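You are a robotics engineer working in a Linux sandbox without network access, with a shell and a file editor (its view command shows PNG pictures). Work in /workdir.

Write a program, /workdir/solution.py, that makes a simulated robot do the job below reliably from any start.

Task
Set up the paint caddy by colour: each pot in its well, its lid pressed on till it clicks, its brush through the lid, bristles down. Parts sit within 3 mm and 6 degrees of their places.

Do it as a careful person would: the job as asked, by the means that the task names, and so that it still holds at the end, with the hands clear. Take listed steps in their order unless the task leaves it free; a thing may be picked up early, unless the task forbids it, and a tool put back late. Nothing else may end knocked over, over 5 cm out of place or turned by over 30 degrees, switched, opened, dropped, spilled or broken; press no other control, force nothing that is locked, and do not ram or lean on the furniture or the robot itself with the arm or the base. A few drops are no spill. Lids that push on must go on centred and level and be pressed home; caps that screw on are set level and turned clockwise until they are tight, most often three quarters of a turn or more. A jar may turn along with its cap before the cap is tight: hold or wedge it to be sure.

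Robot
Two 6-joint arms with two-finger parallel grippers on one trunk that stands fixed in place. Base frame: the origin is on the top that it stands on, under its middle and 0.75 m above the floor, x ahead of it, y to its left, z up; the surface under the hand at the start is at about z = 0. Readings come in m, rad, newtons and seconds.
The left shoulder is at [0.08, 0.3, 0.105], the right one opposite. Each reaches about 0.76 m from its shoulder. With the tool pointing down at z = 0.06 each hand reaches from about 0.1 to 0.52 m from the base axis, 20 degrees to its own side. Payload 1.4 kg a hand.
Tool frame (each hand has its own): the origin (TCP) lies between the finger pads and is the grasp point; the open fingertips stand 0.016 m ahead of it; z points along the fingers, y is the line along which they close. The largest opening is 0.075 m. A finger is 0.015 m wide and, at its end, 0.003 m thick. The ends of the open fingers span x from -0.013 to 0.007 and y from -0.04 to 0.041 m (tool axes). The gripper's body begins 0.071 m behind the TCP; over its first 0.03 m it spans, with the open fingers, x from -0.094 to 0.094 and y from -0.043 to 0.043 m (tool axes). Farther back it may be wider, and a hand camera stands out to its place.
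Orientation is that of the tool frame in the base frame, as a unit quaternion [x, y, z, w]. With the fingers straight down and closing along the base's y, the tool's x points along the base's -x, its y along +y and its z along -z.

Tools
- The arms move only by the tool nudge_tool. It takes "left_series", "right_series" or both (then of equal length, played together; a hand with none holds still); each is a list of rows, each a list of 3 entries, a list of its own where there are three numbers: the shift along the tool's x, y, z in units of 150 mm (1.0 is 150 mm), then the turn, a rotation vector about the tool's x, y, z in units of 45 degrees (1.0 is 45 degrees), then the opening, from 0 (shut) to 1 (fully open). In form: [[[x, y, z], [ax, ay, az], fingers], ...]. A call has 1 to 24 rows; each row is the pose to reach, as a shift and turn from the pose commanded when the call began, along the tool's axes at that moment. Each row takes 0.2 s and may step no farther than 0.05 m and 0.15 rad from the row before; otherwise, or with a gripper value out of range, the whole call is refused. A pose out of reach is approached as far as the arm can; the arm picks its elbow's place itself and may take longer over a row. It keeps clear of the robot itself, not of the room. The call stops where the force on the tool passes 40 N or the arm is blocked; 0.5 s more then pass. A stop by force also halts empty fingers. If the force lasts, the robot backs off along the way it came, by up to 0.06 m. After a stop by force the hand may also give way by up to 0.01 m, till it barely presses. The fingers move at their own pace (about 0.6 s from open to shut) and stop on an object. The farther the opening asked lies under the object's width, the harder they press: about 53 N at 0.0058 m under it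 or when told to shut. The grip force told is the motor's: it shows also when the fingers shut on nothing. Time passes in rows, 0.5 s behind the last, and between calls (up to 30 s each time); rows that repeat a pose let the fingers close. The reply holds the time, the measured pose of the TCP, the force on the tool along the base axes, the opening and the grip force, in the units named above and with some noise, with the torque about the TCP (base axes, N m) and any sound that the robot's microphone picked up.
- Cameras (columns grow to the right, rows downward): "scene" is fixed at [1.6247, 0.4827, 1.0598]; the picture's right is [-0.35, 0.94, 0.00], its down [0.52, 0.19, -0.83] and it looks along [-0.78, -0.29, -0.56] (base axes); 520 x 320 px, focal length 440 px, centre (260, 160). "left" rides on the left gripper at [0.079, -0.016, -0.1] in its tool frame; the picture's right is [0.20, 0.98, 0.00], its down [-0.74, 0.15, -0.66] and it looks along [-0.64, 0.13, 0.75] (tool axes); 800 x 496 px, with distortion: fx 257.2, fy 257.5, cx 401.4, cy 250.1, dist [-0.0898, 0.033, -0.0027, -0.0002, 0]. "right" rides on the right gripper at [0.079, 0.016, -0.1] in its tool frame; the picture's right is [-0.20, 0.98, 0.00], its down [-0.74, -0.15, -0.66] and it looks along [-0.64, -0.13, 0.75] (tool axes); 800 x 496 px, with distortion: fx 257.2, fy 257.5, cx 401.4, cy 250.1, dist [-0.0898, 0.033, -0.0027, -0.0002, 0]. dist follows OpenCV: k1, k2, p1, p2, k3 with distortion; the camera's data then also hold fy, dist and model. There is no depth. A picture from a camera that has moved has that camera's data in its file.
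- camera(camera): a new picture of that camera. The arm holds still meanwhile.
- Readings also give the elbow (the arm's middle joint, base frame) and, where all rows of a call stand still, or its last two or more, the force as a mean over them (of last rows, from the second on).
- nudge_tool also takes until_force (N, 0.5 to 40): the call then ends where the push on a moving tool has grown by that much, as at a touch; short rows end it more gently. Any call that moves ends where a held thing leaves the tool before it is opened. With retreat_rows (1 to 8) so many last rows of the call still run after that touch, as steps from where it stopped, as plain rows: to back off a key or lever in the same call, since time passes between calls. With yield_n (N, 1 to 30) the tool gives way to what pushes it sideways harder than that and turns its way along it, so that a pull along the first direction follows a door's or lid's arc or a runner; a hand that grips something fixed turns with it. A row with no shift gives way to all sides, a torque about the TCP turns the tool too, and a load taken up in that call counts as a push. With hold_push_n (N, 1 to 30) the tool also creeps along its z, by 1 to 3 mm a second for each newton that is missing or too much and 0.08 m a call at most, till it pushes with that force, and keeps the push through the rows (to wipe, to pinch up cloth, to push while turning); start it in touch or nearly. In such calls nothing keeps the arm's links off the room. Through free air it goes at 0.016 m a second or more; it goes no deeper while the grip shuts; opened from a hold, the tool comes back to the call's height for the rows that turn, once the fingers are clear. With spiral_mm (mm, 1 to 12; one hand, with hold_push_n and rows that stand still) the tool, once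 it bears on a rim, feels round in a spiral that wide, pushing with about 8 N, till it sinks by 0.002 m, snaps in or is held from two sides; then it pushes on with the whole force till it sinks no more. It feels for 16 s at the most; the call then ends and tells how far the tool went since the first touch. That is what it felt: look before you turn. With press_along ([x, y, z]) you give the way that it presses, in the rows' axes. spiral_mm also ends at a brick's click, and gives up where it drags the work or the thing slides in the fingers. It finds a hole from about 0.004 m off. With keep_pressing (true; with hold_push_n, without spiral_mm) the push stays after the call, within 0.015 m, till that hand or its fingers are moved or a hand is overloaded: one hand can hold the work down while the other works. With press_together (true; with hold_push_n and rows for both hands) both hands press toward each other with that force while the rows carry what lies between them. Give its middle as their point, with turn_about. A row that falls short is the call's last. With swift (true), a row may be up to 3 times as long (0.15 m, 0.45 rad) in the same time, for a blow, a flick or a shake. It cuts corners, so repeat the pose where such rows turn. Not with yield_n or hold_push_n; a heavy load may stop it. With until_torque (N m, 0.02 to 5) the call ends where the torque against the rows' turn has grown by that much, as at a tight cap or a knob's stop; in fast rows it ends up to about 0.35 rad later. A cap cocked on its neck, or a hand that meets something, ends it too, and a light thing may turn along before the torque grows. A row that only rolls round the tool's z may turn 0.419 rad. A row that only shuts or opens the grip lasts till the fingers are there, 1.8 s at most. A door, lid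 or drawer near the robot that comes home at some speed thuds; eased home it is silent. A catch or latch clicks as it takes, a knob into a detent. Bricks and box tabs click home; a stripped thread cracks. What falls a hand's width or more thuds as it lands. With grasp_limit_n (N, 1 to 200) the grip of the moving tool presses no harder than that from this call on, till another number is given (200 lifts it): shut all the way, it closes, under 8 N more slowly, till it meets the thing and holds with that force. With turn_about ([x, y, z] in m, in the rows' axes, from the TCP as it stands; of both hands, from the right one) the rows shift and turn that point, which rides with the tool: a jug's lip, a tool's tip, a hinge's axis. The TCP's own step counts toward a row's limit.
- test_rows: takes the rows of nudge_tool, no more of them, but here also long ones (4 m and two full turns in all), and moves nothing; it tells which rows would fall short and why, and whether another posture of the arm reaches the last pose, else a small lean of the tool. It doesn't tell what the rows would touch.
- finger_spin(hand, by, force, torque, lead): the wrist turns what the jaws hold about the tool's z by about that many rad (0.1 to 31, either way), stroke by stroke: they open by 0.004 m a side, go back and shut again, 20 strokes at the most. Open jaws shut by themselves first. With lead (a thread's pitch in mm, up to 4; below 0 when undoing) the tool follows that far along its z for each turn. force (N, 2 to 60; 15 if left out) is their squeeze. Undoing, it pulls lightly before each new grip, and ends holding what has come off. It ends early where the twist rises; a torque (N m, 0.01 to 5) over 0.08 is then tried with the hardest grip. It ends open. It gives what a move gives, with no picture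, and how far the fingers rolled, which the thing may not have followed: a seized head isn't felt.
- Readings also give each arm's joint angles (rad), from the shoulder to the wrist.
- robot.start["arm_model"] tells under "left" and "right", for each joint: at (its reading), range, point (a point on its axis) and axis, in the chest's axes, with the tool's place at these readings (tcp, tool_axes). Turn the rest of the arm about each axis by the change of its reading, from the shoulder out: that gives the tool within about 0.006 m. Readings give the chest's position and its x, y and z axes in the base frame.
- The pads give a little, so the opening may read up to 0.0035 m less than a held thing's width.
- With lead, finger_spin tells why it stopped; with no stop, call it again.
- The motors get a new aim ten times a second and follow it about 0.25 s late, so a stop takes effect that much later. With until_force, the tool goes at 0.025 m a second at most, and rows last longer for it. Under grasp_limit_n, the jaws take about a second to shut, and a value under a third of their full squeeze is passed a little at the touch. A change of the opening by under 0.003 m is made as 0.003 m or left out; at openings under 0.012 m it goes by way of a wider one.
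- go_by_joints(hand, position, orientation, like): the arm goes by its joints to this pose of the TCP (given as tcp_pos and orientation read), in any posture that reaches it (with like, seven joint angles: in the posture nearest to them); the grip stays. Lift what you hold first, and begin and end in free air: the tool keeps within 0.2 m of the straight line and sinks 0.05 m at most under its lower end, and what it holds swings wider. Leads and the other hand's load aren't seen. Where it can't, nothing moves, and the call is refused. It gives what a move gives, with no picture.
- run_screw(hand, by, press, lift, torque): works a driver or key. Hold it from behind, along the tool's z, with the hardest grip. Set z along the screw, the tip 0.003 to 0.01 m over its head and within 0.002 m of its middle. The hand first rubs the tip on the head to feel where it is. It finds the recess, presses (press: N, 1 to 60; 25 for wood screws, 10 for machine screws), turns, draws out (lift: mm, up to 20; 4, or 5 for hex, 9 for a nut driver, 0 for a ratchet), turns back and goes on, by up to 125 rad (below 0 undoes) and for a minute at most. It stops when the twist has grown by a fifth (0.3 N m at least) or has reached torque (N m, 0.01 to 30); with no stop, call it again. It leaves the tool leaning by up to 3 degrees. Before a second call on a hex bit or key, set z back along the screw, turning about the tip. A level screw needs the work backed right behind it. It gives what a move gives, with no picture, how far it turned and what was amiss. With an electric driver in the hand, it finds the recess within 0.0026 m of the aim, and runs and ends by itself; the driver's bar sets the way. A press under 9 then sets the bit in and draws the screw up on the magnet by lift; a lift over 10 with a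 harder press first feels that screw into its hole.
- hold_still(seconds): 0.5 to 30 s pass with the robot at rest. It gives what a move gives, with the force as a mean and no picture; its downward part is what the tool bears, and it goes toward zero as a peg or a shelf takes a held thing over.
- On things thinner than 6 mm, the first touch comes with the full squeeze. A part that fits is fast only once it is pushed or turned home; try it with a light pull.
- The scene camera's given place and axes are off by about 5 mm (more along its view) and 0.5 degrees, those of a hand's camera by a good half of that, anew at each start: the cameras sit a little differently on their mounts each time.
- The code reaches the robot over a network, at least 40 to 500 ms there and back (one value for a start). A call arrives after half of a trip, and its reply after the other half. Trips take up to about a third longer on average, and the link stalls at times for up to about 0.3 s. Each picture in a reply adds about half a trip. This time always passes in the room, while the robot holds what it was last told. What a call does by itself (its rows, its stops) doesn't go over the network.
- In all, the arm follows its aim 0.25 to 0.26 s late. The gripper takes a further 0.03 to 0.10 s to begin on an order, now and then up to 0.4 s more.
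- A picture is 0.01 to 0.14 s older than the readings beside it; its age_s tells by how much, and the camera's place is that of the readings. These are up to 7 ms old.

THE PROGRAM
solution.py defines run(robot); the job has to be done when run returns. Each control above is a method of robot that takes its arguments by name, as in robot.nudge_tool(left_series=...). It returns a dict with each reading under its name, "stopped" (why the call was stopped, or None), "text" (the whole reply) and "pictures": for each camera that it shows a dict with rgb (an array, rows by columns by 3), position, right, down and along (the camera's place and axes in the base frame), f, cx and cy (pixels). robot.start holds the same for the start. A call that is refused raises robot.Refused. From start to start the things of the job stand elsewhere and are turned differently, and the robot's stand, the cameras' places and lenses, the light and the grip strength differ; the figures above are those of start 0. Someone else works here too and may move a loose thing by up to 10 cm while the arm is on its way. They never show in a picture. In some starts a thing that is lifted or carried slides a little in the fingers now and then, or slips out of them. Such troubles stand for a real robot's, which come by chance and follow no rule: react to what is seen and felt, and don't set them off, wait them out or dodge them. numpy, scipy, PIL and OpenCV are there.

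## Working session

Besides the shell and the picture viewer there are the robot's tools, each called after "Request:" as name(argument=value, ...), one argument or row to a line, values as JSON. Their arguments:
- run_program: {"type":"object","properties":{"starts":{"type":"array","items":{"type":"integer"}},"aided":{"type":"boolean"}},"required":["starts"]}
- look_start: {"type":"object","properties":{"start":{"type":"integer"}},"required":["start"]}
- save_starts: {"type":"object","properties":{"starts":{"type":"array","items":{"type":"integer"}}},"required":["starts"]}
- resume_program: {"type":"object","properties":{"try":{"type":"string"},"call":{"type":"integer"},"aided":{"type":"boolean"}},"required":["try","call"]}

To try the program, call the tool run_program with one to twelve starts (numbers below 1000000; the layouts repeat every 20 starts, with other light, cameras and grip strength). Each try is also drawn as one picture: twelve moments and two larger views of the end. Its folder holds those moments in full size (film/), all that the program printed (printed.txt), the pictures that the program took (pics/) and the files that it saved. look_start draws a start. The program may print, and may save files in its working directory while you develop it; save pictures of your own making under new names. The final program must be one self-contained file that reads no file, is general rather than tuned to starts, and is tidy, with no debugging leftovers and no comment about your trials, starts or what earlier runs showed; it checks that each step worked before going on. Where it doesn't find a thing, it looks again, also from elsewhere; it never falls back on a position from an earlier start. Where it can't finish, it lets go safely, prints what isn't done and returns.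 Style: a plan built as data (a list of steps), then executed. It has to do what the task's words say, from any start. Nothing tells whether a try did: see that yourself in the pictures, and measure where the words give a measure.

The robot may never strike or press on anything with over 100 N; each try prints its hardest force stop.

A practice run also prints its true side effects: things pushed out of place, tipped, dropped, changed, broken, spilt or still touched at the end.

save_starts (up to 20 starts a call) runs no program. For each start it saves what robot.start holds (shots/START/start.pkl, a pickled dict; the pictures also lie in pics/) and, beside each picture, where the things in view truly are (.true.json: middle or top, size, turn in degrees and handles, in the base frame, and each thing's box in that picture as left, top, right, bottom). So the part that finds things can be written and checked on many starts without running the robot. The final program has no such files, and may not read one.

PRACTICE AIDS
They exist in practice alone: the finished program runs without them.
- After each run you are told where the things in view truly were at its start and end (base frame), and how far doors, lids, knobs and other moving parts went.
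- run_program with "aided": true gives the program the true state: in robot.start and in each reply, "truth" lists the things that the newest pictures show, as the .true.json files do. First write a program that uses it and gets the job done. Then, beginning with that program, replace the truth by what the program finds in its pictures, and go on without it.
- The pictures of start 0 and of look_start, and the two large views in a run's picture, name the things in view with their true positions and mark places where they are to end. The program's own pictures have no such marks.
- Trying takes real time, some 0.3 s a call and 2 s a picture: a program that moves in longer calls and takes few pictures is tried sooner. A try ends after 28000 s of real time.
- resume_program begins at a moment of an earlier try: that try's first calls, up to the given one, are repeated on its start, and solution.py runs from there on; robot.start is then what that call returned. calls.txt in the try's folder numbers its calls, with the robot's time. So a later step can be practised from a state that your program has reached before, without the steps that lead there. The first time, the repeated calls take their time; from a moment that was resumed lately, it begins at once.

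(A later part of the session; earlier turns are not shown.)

Request:
run_program(
  starts=[400,401,402,403,404,405,406,407,408,409,410,411],
)

```text
start 400: the program ran to its end; ended at 836 s after 631 calls; force stops 0; side effects: none; picture: runs/021_start400/film.png
truly, at the start (base frame, m): non-spill pot middle [0.386, 0.325, 0.037], turned -76.0 degrees; stubby brush middle [0.25, -0.1, 0.084], turned 0.0 degrees; non-spill pot middle [0.199, 0.204, 0.037], turned -172.0 degrees; stubby brush middle [0.25, 0.05, 0.084], turned 0.0 degrees; non-spill pot middle [0.483, 0.292, 0.037], turned -147.0 degrees; stubby brush middle [0.25, -0.05, 0.084], turned 0.0 degrees; non-spill pot middle [0.357, 0.168, 0.037], turned 119.0 degrees; stubby brush middle [0.25, -0.15, 0.084], turned 0.0 degrees; non-spill pot middle [0.481, 0.172, 0.037], turned 15.0 degrees; stubby brush middle [0.25, 0.1, 0.084], turned 0.0 degrees; non-spill pot middle [0.309, 0.364, 0.037], turned 2.0 degrees; stubby brush middle [0.25, 0.0, 0.084], turned 0.0 degrees; funnel lid middle [0.373, -0.23, 0.017], turned 0.0 degrees; funnel lid middle [0.466, -0.361, 0.017], turned 45.0 degrees; funnel lid middle [0.208, -0.299, 0.017], turned 116.0 degrees; funnel lid middle [0.461, -0.23, 0.017], turned 0.0 degrees
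truly, at the end (base frame, m): non-spill pot middle [0.434, 0.063, 0.045], turned -115.0 degrees; stubby brush middle [0.435, 0.062, 0.096], turned 39.0 degrees; non-spill pot middle [0.434, -0.025, 0.045], turned 158.0 degrees; stubby brush middle [0.435, -0.025, 0.096], turned -43.0 degrees; non-spill pot middle [0.434, -0.114, 0.045], turned 168.0 degrees; stubby brush middle [0.434, -0.113, 0.096], turned -53.0 degrees; non-spill pot middle [0.346, 0.064, 0.045], turned 89.0 degrees; stubby brush middle [0.347, 0.064, 0.096], turned 15.0 degrees; non-spill pot middle [0.345, -0.026, 0.045], turned -37.0 degrees; stubby brush middle [0.346, -0.025, 0.096], turned -25.0 degrees; non-spill pot middle [0.346, -0.113, 0.045], turned -80.0 degrees; stubby brush middle [0.345, -0.113, 0.096], turned -30.0 degrees; funnel lid middle [0.434, 0.063, 0.069], turned 5.0 degrees; funnel lid middle [0.434, -0.025, 0.069], turned 75.0 degrees; funnel lid middle [0.434, -0.114, 0.069], turned 161.0 degrees; funnel lid middle [0.346, 0.064, 0.069], turned 61.0 degrees
The caddy is set up.

start 401: the program ran to its end; ended at 788 s after 690 calls; force stops 0; side effects: none; picture: runs/021_start401/film.png
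truly, at the start (base frame, m): non-spill pot middle [0.373, 0.215, 0.037], turned 0.0 degrees; stubby brush middle [0.25, -0.15, 0.084], turned 0.0 degrees; non-spill pot middle [0.285, 0.13, 0.037], turned 0.0 degrees; stubby brush middle [0.25, 0.0, 0.084], turned 0.0 degrees; non-spill pot middle [0.46, 0.225, 0.037], turned -23.0 degrees; stubby brush middle [0.25, -0.1, 0.084], turned 0.0 degrees; non-spill pot middle [0.351, 0.125, 0.037], turned 94.0 degrees; stubby brush middle [0.25, -0.2, 0.084], turned 0.0 degrees; non-spill pot middle [0.494, 0.12, 0.037], turned -132.0 degrees; stubby brush middle [0.25, 0.05, 0.084], turned 0.0 degrees; non-spill pot middle [0.294, 0.237, 0.037], turned 161.0 degrees; stubby brush middle [0.25, -0.05, 0.084], turned 0.0 degrees; funnel lid middle [0.36, -0.259, 0.017], turned 2.0 degrees; funnel lid middle [0.512, -0.436, 0.016], turned -91.0 degrees; funnel lid middle [0.253, -0.439, 0.017], turned -28.0 degrees; funnel lid middle [0.461, -0.28, 0.017], turned 0.0 degrees
truly, at the end (base frame, m): non-spill pot middle [0.433, 0.013, 0.045], turned -23.0 degrees; stubby brush middle [0.434, 0.014, 0.096], turned 28.0 degrees; non-spill pot middle [0.435, -0.074, 0.045], turned 0.0 degrees; stubby brush middle [0.436, -0.074, 0.096], turned -49.0 degrees; non-spill pot middle [0.433, -0.163, 0.045], turned -44.0 degrees; stubby brush middle [0.435, -0.164, 0.096], turned -60.0 degrees; non-spill pot middle [0.346, 0.014, 0.045], turned 70.0 degrees; stubby brush middle [0.346, 0.013, 0.096], turned 26.0 degrees; non-spill pot middle [0.346, -0.076, 0.045], turned -177.0 degrees; stubby brush middle [0.345, -0.077, 0.096], turned -23.0 degrees; non-spill pot middle [0.346, -0.163, 0.045], turned 110.0 degrees;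 stubby brush middle [0.346, -0.164, 0.096], turned -30.0 degrees; funnel lid middle [0.433, 0.013, 0.069], turned -15.0 degrees; funnel lid middle [0.435, -0.074, 0.069], turned -69.0 degrees; funnel lid middle [0.433, -0.163, 0.069], turned 33.0 degrees; funnel lid middle [0.346, 0.014, 0.069], turned 68.0 degrees
yellow pot: it isn't seen where it was
The caddy is set up.

start 402: the program ran to its end; ended at 820 s after 605 calls; force stops 0; side effects: none; picture: runs/021_start402/film.png
truly, at the start (base frame, m): non-spill pot middle [0.396, 0.298, 0.037], turned 78.0 degrees; stubby brush middle [0.25, -0.05, 0.084], turned 0.0 degrees; non-spill pot middle [0.285, 0.23, 0.037], turned 0.0 degrees; stubby brush middle [0.25, 0.1, 0.084], turned 0.0 degrees; non-spill pot middle [0.436, 0.389, 0.037], turned -116.0 degrees; stubby brush middle [0.25, 0.0, 0.084], turned 0.0 degrees; non-spill pot middle [0.373, 0.23, 0.037], turned 0.0 degrees; stubby brush middle [0.25, -0.1, 0.084], turned 0.0 degrees; non-spill pot middle [0.469, 0.205, 0.037], turned -115.0 degrees; stubby brush middle [0.25, 0.15, 0.084], turned 0.0 degrees; non-spill pot middle [0.208, 0.312, 0.037], turned 63.0 degrees; stubby brush middle [0.25, 0.05, 0.084], turned 0.0 degrees; funnel lid middle [0.373, -0.18, 0.017], turned 0.0 degrees; funnel lid middle [0.461, -0.265, 0.017], turned 0.0 degrees; funnel lid middle [0.232, -0.274, 0.017], turned -106.0 degrees; funnel lid middle [0.476, -0.173, 0.017], turned -10.0 degrees
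truly, at the end (base frame, m): non-spill pot middle [0.435, 0.114, 0.045], turned 18.0 degrees; stubby brush middle [0.435, 0.114, 0.096], turned 37.0 degrees; non-spill pot middle [0.434, 0.024, 0.045], turned -24.0 degrees; stubby brush middle [0.435, 0.025, 0.096], turned -30.0 degrees; non-spill pot middle [0.435, -0.063, 0.045], turned -178.0 degrees; stubby brush middle [0.436, -0.064, 0.096], turned -60.0 degrees; non-spill pot middle [0.345, 0.114, 0.045], turned -49.0 degrees; stubby brush middle [0.344, 0.114, 0.096], turned 30.0 degrees; non-spill pot middle [0.346, 0.024, 0.045], turned -92.0 degrees; stubby brush middle [0.346, 0.025, 0.096], turned -6.0 degrees; non-spill pot middle [0.346, -0.062, 0.045], turned -50.0 degrees; stubby brush middle [0.346, -0.062, 0.096], turned -2.0 degrees; funnel lid middle [0.435, 0.114, 0.069], turned 7.0 degrees; funnel lid middle [0.434, 0.024, 0.069], turned 30.0 degrees; funnel lid middle [0.435, -0.063, 0.069], turned -52.0 degrees; funnel lid middle [0.345, 0.114, 0.069], turned 42.0 degrees
purple brush: things have moved
The caddy is set up.

start 403: the program ran to its end; ended at 804 s after 659 calls; force stops 0; side effects: none; picture: runs/021_start403/film.png
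truly, at the start (base frame, m): non-spill pot middle [0.383, 0.148, 0.037], turned 85.0 degrees; stubby brush middle [0.247, -0.201, 0.084], turned 3.0 degrees; non-spill pot middle [0.284, 0.08, 0.037], turned 0.0 degrees; stubby brush middle [0.248, -0.051, 0.084], turned 5.0 degrees; non-spill pot middle [0.501, 0.153, 0.037], turned 119.0 degrees; stubby brush middle [0.248, -0.151, 0.084], turned 3.0 degrees; non-spill pot middle [0.361, 0.065, 0.037], turned 106.0 degrees; non-spill pot middle [0.459, 0.079, 0.037], turned 0.0 degrees; stubby brush middle [0.249, -0.001, 0.084], turned 3.0 degrees; non-spill pot middle [0.236, 0.162, 0.037], turned 153.0 degrees; stubby brush middle [0.248, -0.101, 0.084], turned 2.0 degrees; funnel lid middle [0.372, -0.33, 0.017], turned 0.0 degrees; funnel lid middle [0.499, -0.419, 0.017], turned 160.0 degrees; funnel lid middle [0.258, -0.451, 0.017], turned 73.0 degrees; funnel lid middle [0.46, -0.33, 0.017], turned 0.0 degrees; funnel lid middle [0.285, -0.33, 0.017], turned 0.0 degrees
truly, at the end (base frame, m): non-spill pot middle [0.434, -0.037, 0.045], turned 93.0 degrees; stubby brush middle [0.435, -0.036, 0.096], turned 33.0 degrees; non-spill pot middle [0.433, -0.126, 0.045], turned -11.0 degrees; stubby brush middle [0.434, -0.127, 0.096], turned -48.0 degrees; non-spill pot middle [0.434, -0.213, 0.045], turned 37.0 degrees; stubby brush middle [0.435, -0.214, 0.096], turned -57.0 degrees; non-spill pot middle [0.345, -0.036, 0.045], turned 98.0 degrees; stubby brush middle [0.346, -0.036, 0.096], turned 17.0 degrees; non-spill pot middle [0.346, -0.125, 0.045], turned -46.0 degrees; stubby brush middle [0.346, -0.125, 0.096], turned -20.0 degrees; non-spill pot middle [0.346, -0.214, 0.045], turned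 101.0 degrees; stubby brush middle [0.345, -0.213, 0.096], turned -27.0 degrees; funnel lid middle [0.434, -0.037, 0.069], turned 45.0 degrees; funnel lid middle [0.433, -0.126, 0.069], turned 155.0 degrees; funnel lid middle [0.434, -0.213, 0.069], turned 126.0 degrees; funnel lid middle [0.345, -0.036, 0.069], turned 68.0 degrees
The caddy is set up.

start 404: the program ran to its end; ended at 979 s after 605 calls; force stops 0; side effects: none; picture: runs/021_start404/film.png
truly, at the start (base frame, m): non-spill pot middle [0.363, 0.388, 0.037], turned 173.0 degrees; stubby brush middle [0.25, -0.05, 0.084], turned 0.0 degrees; non-spill pot middle [0.289, 0.297, 0.037], turned -169.0 degrees; stubby brush middle [0.25, 0.1, 0.084], turned 0.0 degrees; non-spill pot middle [0.468, 0.383, 0.037], turned 116.0 degrees; stubby brush middle [0.25, 0.0, 0.084], turned 0.0 degrees; non-spill pot middle [0.373, 0.23, 0.037], turned 0.0 degrees; stubby brush middle [0.25, -0.1, 0.084], turned 0.0 degrees; non-spill pot middle [0.447, 0.214, 0.037], turned 155.0 degrees; stubby brush middle [0.25, 0.15, 0.084], turned 0.0 degrees; non-spill pot middle [0.285, 0.414, 0.037], turned 48.0 degrees; stubby brush middle [0.25, 0.05, 0.084], turned 0.0 degrees; funnel lid middle [0.373, -0.18, 0.017], turned 0.0 degrees; funnel lid middle [0.461, -0.265, 0.017], turned 0.0 degrees; funnel lid middle [0.2, -0.279, 0.017], turned 146.0 degrees; funnel lid middle [0.461, -0.18, 0.017], turned 0.0 degrees
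truly, at the end (base frame, m): non-spill pot middle [0.433, 0.114, 0.045], turned 125.0 degrees; stubby brush middle [0.433, 0.115, 0.096], turned 30.0 degrees; non-spill pot middle [0.434, 0.026, 0.045], turned 153.0 degrees; stubby brush middle [0.434, 0.026, 0.096], turned -38.0 degrees; non-spill pot middle [0.434, -0.063, 0.045], turned 57.0 degrees; stubby brush middle [0.435, -0.064, 0.096], turned -45.0 degrees; non-spill pot middle [0.347, 0.114, 0.045], turned -38.0 degrees; stubby brush middle [0.348, 0.114, 0.096], turned 39.0 degrees; non-spill pot middle [0.347, 0.025, 0.045], turned 110.0 degrees; stubby brush middle [0.347, 0.023, 0.096], turned -8.0 degrees; non-spill pot middle [0.347, -0.062, 0.045], turned -42.0 degrees; stubby brush middle [0.348, -0.063, 0.096], turned -1.0 degrees; funnel lid middle [0.433, 0.114, 0.069], turned 29.0 degrees; funnel lid middle [0.434, 0.026, 0.069], turned 23.0 degrees; funnel lid middle [0.434, -0.063, 0.069], turned -161.0 degrees; funnel lid middle [0.347, 0.114, 0.069], turned 53.0 degrees
yellow lid: things have moved
The caddy is set up.

start 405: the program ran to its end; ended at 1007 s after 672 calls; force stops 0; side effects: none; picture: runs/021_start405/film.png
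truly, at the start (base frame, m): non-spill pot middle [0.301, 0.126, 0.037], turned -22.0 degrees; stubby brush middle [0.249, -0.251, 0.084], turned -14.0 degrees; non-spill pot middle [0.186, -0.021, 0.037], turned 37.0 degrees; stubby brush middle [0.249, -0.101, 0.084], turned 0.0 degrees; non-spill pot middle [0.46, 0.115, 0.037], turned 0.0 degrees; stubby brush middle [0.249, -0.201, 0.084], turned 0.0 degrees; non-spill pot middle [0.343, 0.003, 0.037], turned 80.0 degrees; stubby brush middle [0.249, -0.3, 0.084], turned -2.0 degrees; non-spill pot middle [0.46, 0.03, 0.037], turned 0.0 degrees; stubby brush middle [0.249, -0.051, 0.084], turned 0.0 degrees; non-spill pot middle [0.216, 0.163, 0.037], turned -148.0 degrees; stubby brush middle [0.249, -0.15, 0.084], turned 0.0 degrees; funnel lid middle [0.385, -0.367, 0.017], turned 177.0 degrees; funnel lid middle [0.495, -0.504, 0.017], turned -27.0 degrees; funnel lid middle [0.239, -0.515, 0.017], turned 80.0 degrees; funnel lid middle [0.46, -0.38, 0.017], turned 0.0 degrees
truly, at the end (base frame, m): non-spill pot middle [0.433, -0.088, 0.045], turned -52.0 degrees; stubby brush middle [0.432, -0.088, 0.096], turned 41.0 degrees; non-spill pot middle [0.433, -0.176, 0.045], turned -60.0 degrees; stubby brush middle [0.434, -0.176, 0.096], turned -60.0 degrees; non-spill pot middle [0.434, -0.264, 0.045], turned -67.0 degrees; stubby brush middle [0.434, -0.264, 0.096], turned 0.0 degrees; non-spill pot middle [0.346, -0.087, 0.045], turned 63.0 degrees; stubby brush middle [0.344, -0.088, 0.096], turned 35.0 degrees; non-spill pot middle [0.345, -0.176, 0.045], turned -30.0 degrees; stubby brush middle [0.344, -0.176, 0.096], turned -28.0 degrees; non-spill pot middle [0.346, -0.263, 0.045], turned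 -170.0 degrees; stubby brush middle [0.346, -0.264, 0.096], turned -30.0 degrees; funnel lid middle [0.433, -0.088, 0.069], turned -123.0 degrees; funnel lid middle [0.433, -0.176, 0.069], turned 23.0 degrees; funnel lid middle [0.434, -0.264, 0.069], turned 147.0 degrees; funnel lid middle [0.346, -0.087, 0.069], turned 73.0 degrees
green pot: things have moved
blue lid: things have moved
The caddy is set up.

start 406: the program ran to its end; ended at 770 s after 611 calls; force stops 0; side effects: none; picture: runs/021_start406/film.png
truly, at the start (base frame, m): non-spill pot middle [0.361, 0.212, 0.037], turned 101.0 degrees; stubby brush middle [0.25, -0.15, 0.084], turned 0.0 degrees; non-spill pot middle [0.313, 0.106, 0.037], turned -81.0 degrees; stubby brush middle [0.25, 0.0, 0.084], turned 0.0 degrees; non-spill pot middle [0.517, 0.226, 0.034], turned -153.0 degrees; stubby brush middle [0.25, -0.1, 0.084], turned 0.0 degrees; non-spill pot middle [0.389, 0.131, 0.037], turned 63.0 degrees; stubby brush middle [0.25, -0.2, 0.084], turned 0.0 degrees; non-spill pot middle [0.494, 0.135, 0.037], turned 115.0 degrees; stubby brush middle [0.25, 0.05, 0.084], turned 0.0 degrees; non-spill pot middle [0.23, 0.244, 0.037], turned -156.0 degrees; stubby brush middle [0.25, -0.05, 0.084], turned 0.0 degrees; funnel lid middle [0.373, -0.28, 0.017], turned 0.0 degrees; funnel lid middle [0.503, -0.433, 0.017], turned 56.0 degrees; funnel lid middle [0.253, -0.351, 0.017], turned 117.0 degrees; funnel lid middle [0.461, -0.28, 0.017], turned 0.0 degrees
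truly, at the end (base frame, m): non-spill pot middle [0.434, 0.014, 0.045], turned 78.0 degrees; stubby brush middle [0.435, 0.014, 0.096], turned 28.0 degrees; non-spill pot middle [0.434, -0.075, 0.045], turned -83.0 degrees; stubby brush middle [0.435, -0.075, 0.096], turned -51.0 degrees; non-spill pot middle [0.435, -0.163, 0.045], turned 168.0 degrees; stubby brush middle [0.436, -0.163, 0.096], turned -59.0 degrees; non-spill pot middle [0.346, 0.014, 0.045], turned 41.0 degrees; stubby brush middle [0.346, 0.015, 0.096], turned 25.0 degrees; non-spill pot middle [0.345, -0.074, 0.045], turned 69.0 degrees; stubby brush middle [0.345, -0.075, 0.096], turned -23.0 degrees; non-spill pot middle [0.346, -0.163, 0.045], turned 113.0 degrees; stubby brush middle [0.346, -0.163, 0.096], turned -30.0 degrees; funnel lid middle [0.434, 0.014, 0.069], turned 45.0 degrees; funnel lid middle [0.434, -0.075, 0.069], turned 101.0 degrees; funnel lid middle [0.435, -0.163, 0.069], turned 146.0 degrees; funnel lid middle [0.346, 0.014, 0.069], turned 67.0 degrees
The caddy is set up.

start 407: the program ran to its end; ended at 992 s after 686 calls; force stops 0; side effects: none; picture: runs/021_start407/film.png
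truly, at the start (base frame, m): non-spill pot middle [0.424, 0.314, 0.037], turned -75.0 degrees; stubby brush middle [0.25, -0.15, 0.084], turned 0.0 degrees; non-spill pot middle [0.267, 0.183, 0.037], turned 23.0 degrees; stubby brush middle [0.25, 0.0, 0.084], turned 0.0 degrees; non-spill pot middle [0.441, 0.203, 0.037], turned 14.0 degrees; stubby brush middle [0.25, -0.1, 0.084], turned 0.0 degrees; non-spill pot middle [0.373, 0.13, 0.037], turned 0.0 degrees; non-spill pot middle [0.461, 0.13, 0.037], turned 0.0 degrees; stubby brush middle [0.25, 0.05, 0.084], turned 0.0 degrees; non-spill pot middle [0.301, 0.289, 0.037], turned -70.0 degrees; stubby brush middle [0.25, -0.05, 0.084], turned 0.0 degrees; funnel lid middle [0.373, -0.28, 0.017], turned 0.0 degrees; funnel lid middle [0.461, -0.365, 0.017], turned 0.0 degrees; funnel lid middle [0.183, -0.32, 0.017], turned -161.0 degrees; funnel lid middle [0.461, -0.28, 0.017], turned 0.0 degrees; funnel lid middle [0.285, -0.28, 0.017], turned 0.0 degrees
truly, at the end (base frame, m): non-spill pot middle [0.433, 0.014, 0.045], turned -120.0 degrees; stubby brush middle [0.433, 0.015, 0.096], turned 31.0 degrees; non-spill pot middle [0.435, -0.076, 0.045], turned 54.0 degrees; stubby brush middle [0.435, -0.075, 0.096], turned -30.0 degrees; non-spill pot middle [0.435, -0.163, 0.045], turned -24.0 degrees; stubby brush middle [0.435, -0.164, 0.096], turned -53.0 degrees; non-spill pot middle [0.347, 0.014, 0.045], turned -23.0 degrees; stubby brush middle [0.347, 0.014, 0.096], turned 16.0 degrees; non-spill pot middle [0.347, -0.074, 0.045], turned -45.0 degrees; stubby brush middle [0.348, -0.074, 0.096], turned -44.0 degrees; non-spill pot middle [0.346, -0.163, 0.045], turned -138.0 degrees;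 stubby brush middle [0.347, -0.163, 0.096], turned -29.0 degrees; funnel lid middle [0.433, 0.014, 0.069], turned 37.0 degrees; funnel lid middle [0.435, -0.076, 0.069], turned 46.0 degrees; funnel lid middle [0.435, -0.163, 0.069], turned 162.0 degrees; funnel lid middle [0.347, 0.014, 0.069], turned 30.0 degrees
orange pot: it isn't seen where it was
yellow lid: it isn't seen where it was
orange lid: it isn't seen where it was
The caddy is set up.

start 408: the program ran to its end; ended at 918 s after 618 calls; force stops 0; side effects: none; picture: runs/021_start408/film.png
truly, at the start (base frame, m): non-spill pot middle [0.373, 0.215, 0.037], turned 0.0 degrees; stubby brush middle [0.25, -0.15, 0.084], turned 0.0 degrees; non-spill pot middle [0.185, 0.181, 0.037], turned -54.0 degrees; stubby brush middle [0.25, 0.0, 0.084], turned 0.0 degrees; non-spill pot middle [0.431, 0.288, 0.037], turned 115.0 degrees; stubby brush middle [0.25, -0.1, 0.084], turned 0.0 degrees; non-spill pot middle [0.373, 0.13, 0.037], turned 0.0 degrees; stubby brush middle [0.25, -0.2, 0.084], turned 0.0 degrees; non-spill pot middle [0.461, 0.13, 0.037], turned 0.0 degrees; stubby brush middle [0.25, 0.05, 0.084], turned 0.0 degrees; non-spill pot middle [0.269, 0.235, 0.037], turned -33.0 degrees; stubby brush middle [0.25, -0.05, 0.084], turned 0.0 degrees; funnel lid middle [0.373, -0.28, 0.017], turned 0.0 degrees; funnel lid middle [0.441, -0.4, 0.017], turned 59.0 degrees; funnel lid middle [0.224, -0.4, 0.017], turned 167.0 degrees; funnel lid middle [0.495, -0.271, 0.017], turned 127.0 degrees
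truly, at the end (base frame, m): non-spill pot middle [0.434, 0.014, 0.045], turned -8.0 degrees; stubby brush middle [0.434, 0.014, 0.096], turned 31.0 degrees; non-spill pot middle [0.433, -0.076, 0.045], turned -97.0 degrees; stubby brush middle [0.435, -0.075, 0.096], turned -50.0 degrees; non-spill pot middle [0.434, -0.163, 0.045], turned 93.0 degrees; stubby brush middle [0.434, -0.163, 0.096], turned -66.0 degrees; non-spill pot middle [0.347, 0.014, 0.045], turned -30.0 degrees; stubby brush middle [0.346, 0.015, 0.096], turned 25.0 degrees; non-spill pot middle [0.345, -0.076, 0.045], turned -45.0 degrees; stubby brush middle [0.346, -0.076, 0.096], turned -23.0 degrees; non-spill pot middle [0.346, -0.164, 0.045], turned -109.0 degrees; stubby brush middle [0.347, -0.164, 0.096], turned -28.0 degrees; funnel lid middle [0.434, 0.014, 0.069], turned 37.0 degrees; funnel lid middle [0.433, -0.076, 0.069], turned 104.0 degrees; funnel lid middle [0.434, -0.163, 0.069], turned -125.0 degrees; funnel lid middle [0.347, 0.014, 0.069], turned -165.0 degrees
The caddy is set up.

start 409: the program ran to its end; ended at 839 s after 630 calls; force stops 0; side effects: none; picture: runs/021_start409/film.png
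truly, at the start (base frame, m): non-spill pot middle [0.378, 0.262, 0.037], turned -95.0 degrees; stubby brush middle [0.25, -0.15, 0.084], turned 0.0 degrees; non-spill pot middle [0.212, 0.129, 0.037], turned 117.0 degrees; stubby brush middle [0.25, 0.0, 0.084], turned 0.0 degrees; non-spill pot middle [0.463, 0.312, 0.037], turned -58.0 degrees; stubby brush middle [0.25, -0.1, 0.084], turned 0.0 degrees; non-spill pot middle [0.357, 0.104, 0.037], turned 104.0 degrees; stubby brush middle [0.25, -0.2, 0.084], turned 0.0 degrees; non-spill pot middle [0.451, 0.108, 0.037], turned -150.0 degrees; stubby brush middle [0.25, 0.05, 0.084], turned 0.0 degrees; non-spill pot middle [0.236, 0.225, 0.037], turned -143.0 degrees; stubby brush middle [0.25, -0.05, 0.084], turned 0.0 degrees; funnel lid middle [0.373, -0.28, 0.017], turned 0.0 degrees; funnel lid middle [0.461, -0.365, 0.017], turned 0.0 degrees; funnel lid middle [0.185, -0.367, 0.017], turned 111.0 degrees; funnel lid middle [0.461, -0.28, 0.017], turned 0.0 degrees
truly, at the end (base frame, m): non-spill pot middle [0.434, 0.013, 0.045], turned -134.0 degrees; stubby brush middle [0.434, 0.012, 0.096], turned 30.0 degrees; non-spill pot middle [0.435, -0.074, 0.045], turned 125.0 degrees; stubby brush middle [0.436, -0.073, 0.096], turned -49.0 degrees; non-spill pot middle [0.435, -0.164, 0.045], turned -112.0 degrees; stubby brush middle [0.435, -0.163, 0.096], turned -59.0 degrees; non-spill pot middle [0.345, 0.014, 0.045], turned 110.0 degrees; stubby brush middle [0.345, 0.015, 0.096], turned 25.0 degrees; non-spill pot middle [0.345, -0.076, 0.045], turned -174.0 degrees; stubby brush middle [0.345, -0.075, 0.096], turned -23.0 degrees; non-spill pot middle [0.347, -0.163, 0.045], turned 125.0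 degrees; stubby brush middle [0.346, -0.163, 0.096], turned -30.0 degrees; funnel lid middle [0.434, 0.013, 0.069], turned 45.0 degrees; funnel lid middle [0.435, -0.074, 0.069], turned 49.0 degrees; funnel lid middle [0.435, -0.164, 0.069], turned -174.0 degrees; funnel lid middle [0.345, 0.014, 0.069], turned 60.0 degrees
orange pot: things have moved
green pot: things have moved
The caddy is set up.

start 410: the program ran to its end; ended at 920 s after 623 calls; force stops 0; side effects: none; picture: runs/021_start410/film.png
truly, at the start (base frame, m): non-spill pot middle [0.373, 0.315, 0.037], turned 0.0 degrees; stubby brush middle [0.25, -0.05, 0.084], turned 0.0 degrees; non-spill pot middle [0.209, 0.287, 0.037], turned -4.0 degrees; stubby brush middle [0.25, 0.1, 0.084], turned 0.0 degrees; non-spill pot middle [0.446, 0.333, 0.037], turned 147.0 degrees; stubby brush middle [0.25, 0.0, 0.084], turned 0.0 degrees; non-spill pot middle [0.373, 0.23, 0.037], turned 0.0 degrees; stubby brush middle [0.25, -0.1, 0.084], turned 0.0 degrees; non-spill pot middle [0.461, 0.23, 0.037], turned 0.0 degrees; stubby brush middle [0.25, 0.15, 0.084], turned 0.0 degrees; non-spill pot middle [0.285, 0.315, 0.037], turned 0.0 degrees; stubby brush middle [0.25, 0.05, 0.084], turned 0.0 degrees; funnel lid middle [0.373, -0.18, 0.017], turned 0.0 degrees; funnel lid middle [0.495, -0.29, 0.017], turned -107.0 degrees; funnel lid middle [0.224, -0.325, 0.017], turned 166.0 degrees; funnel lid middle [0.461, -0.18, 0.017], turned 0.0 degrees
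truly, at the end (base frame, m): non-spill pot middle [0.433, 0.114, 0.045], turned -60.0 degrees; stubby brush middle [0.434, 0.114, 0.096], turned 30.0 degrees; non-spill pot middle [0.433, 0.025, 0.045], turned -70.0 degrees; stubby brush middle [0.433, 0.024, 0.096], turned -38.0 degrees; non-spill pot middle [0.434, -0.063, 0.045], turned 102.0 degrees; stubby brush middle [0.435, -0.064, 0.096], turned -45.0 degrees; non-spill pot middle [0.345, 0.114, 0.045], turned -35.0 degrees; stubby brush middle [0.344, 0.115, 0.096], turned 33.0 degrees; non-spill pot middle [0.345, 0.024, 0.045], turned -52.0 degrees; stubby brush middle [0.345, 0.024, 0.096], turned -8.0 degrees; non-spill pot middle [0.346, -0.063, 0.045], turned -65.0 degrees; stubby brush middle [0.346, -0.064, 0.096], turned -2.0 degrees; funnel lid middle [0.433, 0.114, 0.069], turned 7.0 degrees; funnel lid middle [0.433, 0.025, 0.069], turned -68.0 degrees; funnel lid middle [0.434, -0.063, 0.069], turned -111.0 degrees; funnel lid middle [0.345, 0.114, 0.069], turned 63.0 degrees
The caddy is set up.

start 411: the program ran to its end; ended at 1102 s after 707 calls; force stops 0; side effects: none; picture: runs/021_start411/film.png
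truly, at the start (base frame, m): non-spill pot middle [0.417, 0.194, 0.037], turned -177.0 degrees; stubby brush middle [0.25, -0.15, 0.084], turned 0.0 degrees; non-spill pot middle [0.285, 0.13, 0.037], turned 0.0 degrees; stubby brush middle [0.25, 0.0, 0.084], turned 0.0 degrees; non-spill pot middle [0.516, 0.281, 0.035], turned -178.0 degrees; stubby brush middle [0.25, -0.1, 0.084], turned 0.0 degrees; non-spill pot middle [0.373, 0.13, 0.037], turned 0.0 degrees; stubby brush middle [0.25, -0.2, 0.084], turned 0.0 degrees; non-spill pot middle [0.461, 0.13, 0.037], turned 0.0 degrees; stubby brush middle [0.25, 0.05, 0.084], turned 0.0 degrees; non-spill pot middle [0.241, 0.218, 0.037], turned -176.0 degrees; stubby brush middle [0.25, -0.05, 0.084], turned 0.0 degrees; funnel lid middle [0.373, -0.28, 0.017], turned 0.0 degrees; funnel lid middle [0.473, -0.384, 0.017], turned 68.0 degrees; funnel lid middle [0.196, -0.343, 0.017], turned -35.0 degrees; funnel lid middle [0.461, -0.28, 0.017], turned 0.0 degrees
truly, at the end (base frame, m): non-spill pot middle [0.435, 0.014, 0.045], turned -140.0 degrees; stubby brush middle [0.434, 0.013, 0.096], turned 27.0 degrees; non-spill pot middle [0.433, -0.075, 0.045], turned -9.0 degrees; stubby brush middle [0.433, -0.075, 0.096], turned -49.0 degrees; non-spill pot middle [0.434, -0.163, 0.045], turned 127.0 degrees; stubby brush middle [0.436, -0.164, 0.096], turned -67.0 degrees; non-spill pot middle [0.346, 0.013, 0.045], turned -24.0 degrees; stubby brush middle [0.347, 0.013, 0.096], turned 15.0 degrees; non-spill pot middle [0.347, -0.074, 0.045], turned -46.0 degrees; stubby brush middle [0.347, -0.073, 0.096], turned -23.0 degrees; non-spill pot middle [0.346, -0.164, 0.045], turned 108.0 degrees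; stubby brush middle [0.346, -0.163, 0.096], turned -30.0 degrees; funnel lid middle [0.435, 0.014, 0.069], turned 7.0 degrees; funnel lid middle [0.433, -0.075, 0.069], turned 111.0 degrees; funnel lid middle [0.434, -0.163, 0.069], turned 31.0 degrees; funnel lid middle [0.346, 0.013, 0.069], turned 68.0 degrees
yellow brush: it isn't seen where it was
The caddy is set up.
```

View /workdir/runs/021_start409/film.png

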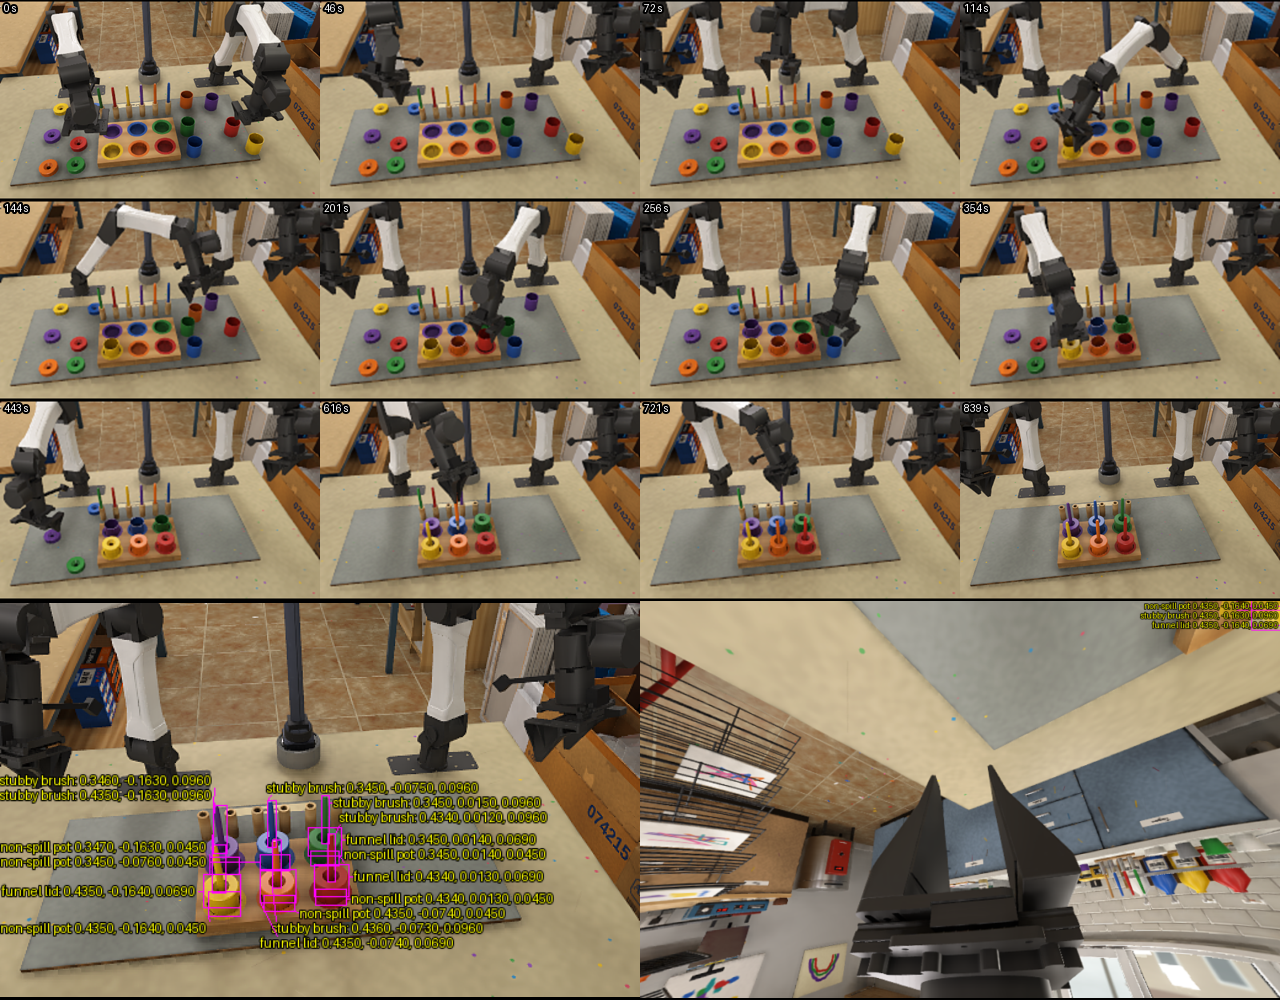

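```bash
cd /workdir && ls runs/021_start409 runs/021_start409/film; ls runs/021_start409/pics | wc -l; ls runs/021_start409/pics | tail -5; tail -5 runs/021_start409/calls.txt | cut -c1-250
```

```text
runs/021_start409:
calls.txt
film
film.png
pics
printed.txt
solution.py

runs/021_start409/film:
00_0s.png
01_46s.png
02_72s.png
03_114s.png
04_144s.png
05_201s.png
06_256s.png
07_354s.png
08_443s.png
09_616s.png
10_721s.png
11_839s.png
204
670_right.png
678_right.json
678_right.png
680_right.json
680_right.png
626 830.3 s nudge_tool
627 830.5 s camera
628 833.4 s nudge_tool
629 833.6 s camera
630 838.5 s nudge_tool
```

```bash
cd /workdir && cat > dev/ends.py <<'EOF'
import sys,glob,cv2,numpy as np,json
run=sys.argv[1]
tiles=[]
for d in sorted(glob.glob(f'/workdir/runs/{run}_start*')):
    f=sorted(glob.glob(d+'/pics/*_right.png')+glob.glob(d+'/pics/*_left.png'),key=lambda p:int(p.split('/')[-1].split('_')[0]))[-1]
    im=cv2.imread(f)
    hsv=cv2.cvtColor(im,cv2.COLOR_BGR2HSV)
    im=im[:300,150:650]
    im=cv2.resize(im,(500,300))
    cv2.putText(im,d.split('start')[-1],(5,20),0,0.7,(255,255,255),2)
    tiles.append(im)
while len(tiles)%3: tiles.append(tiles[0]*0)
cv2.imwrite('/tmp/ends.png',np.vstack([np.hstack(tiles[i:i+3]) for i in range(0,len(tiles),3)]))
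EOF
python3 dev/ends.py 021
```

```text
(no output)
```

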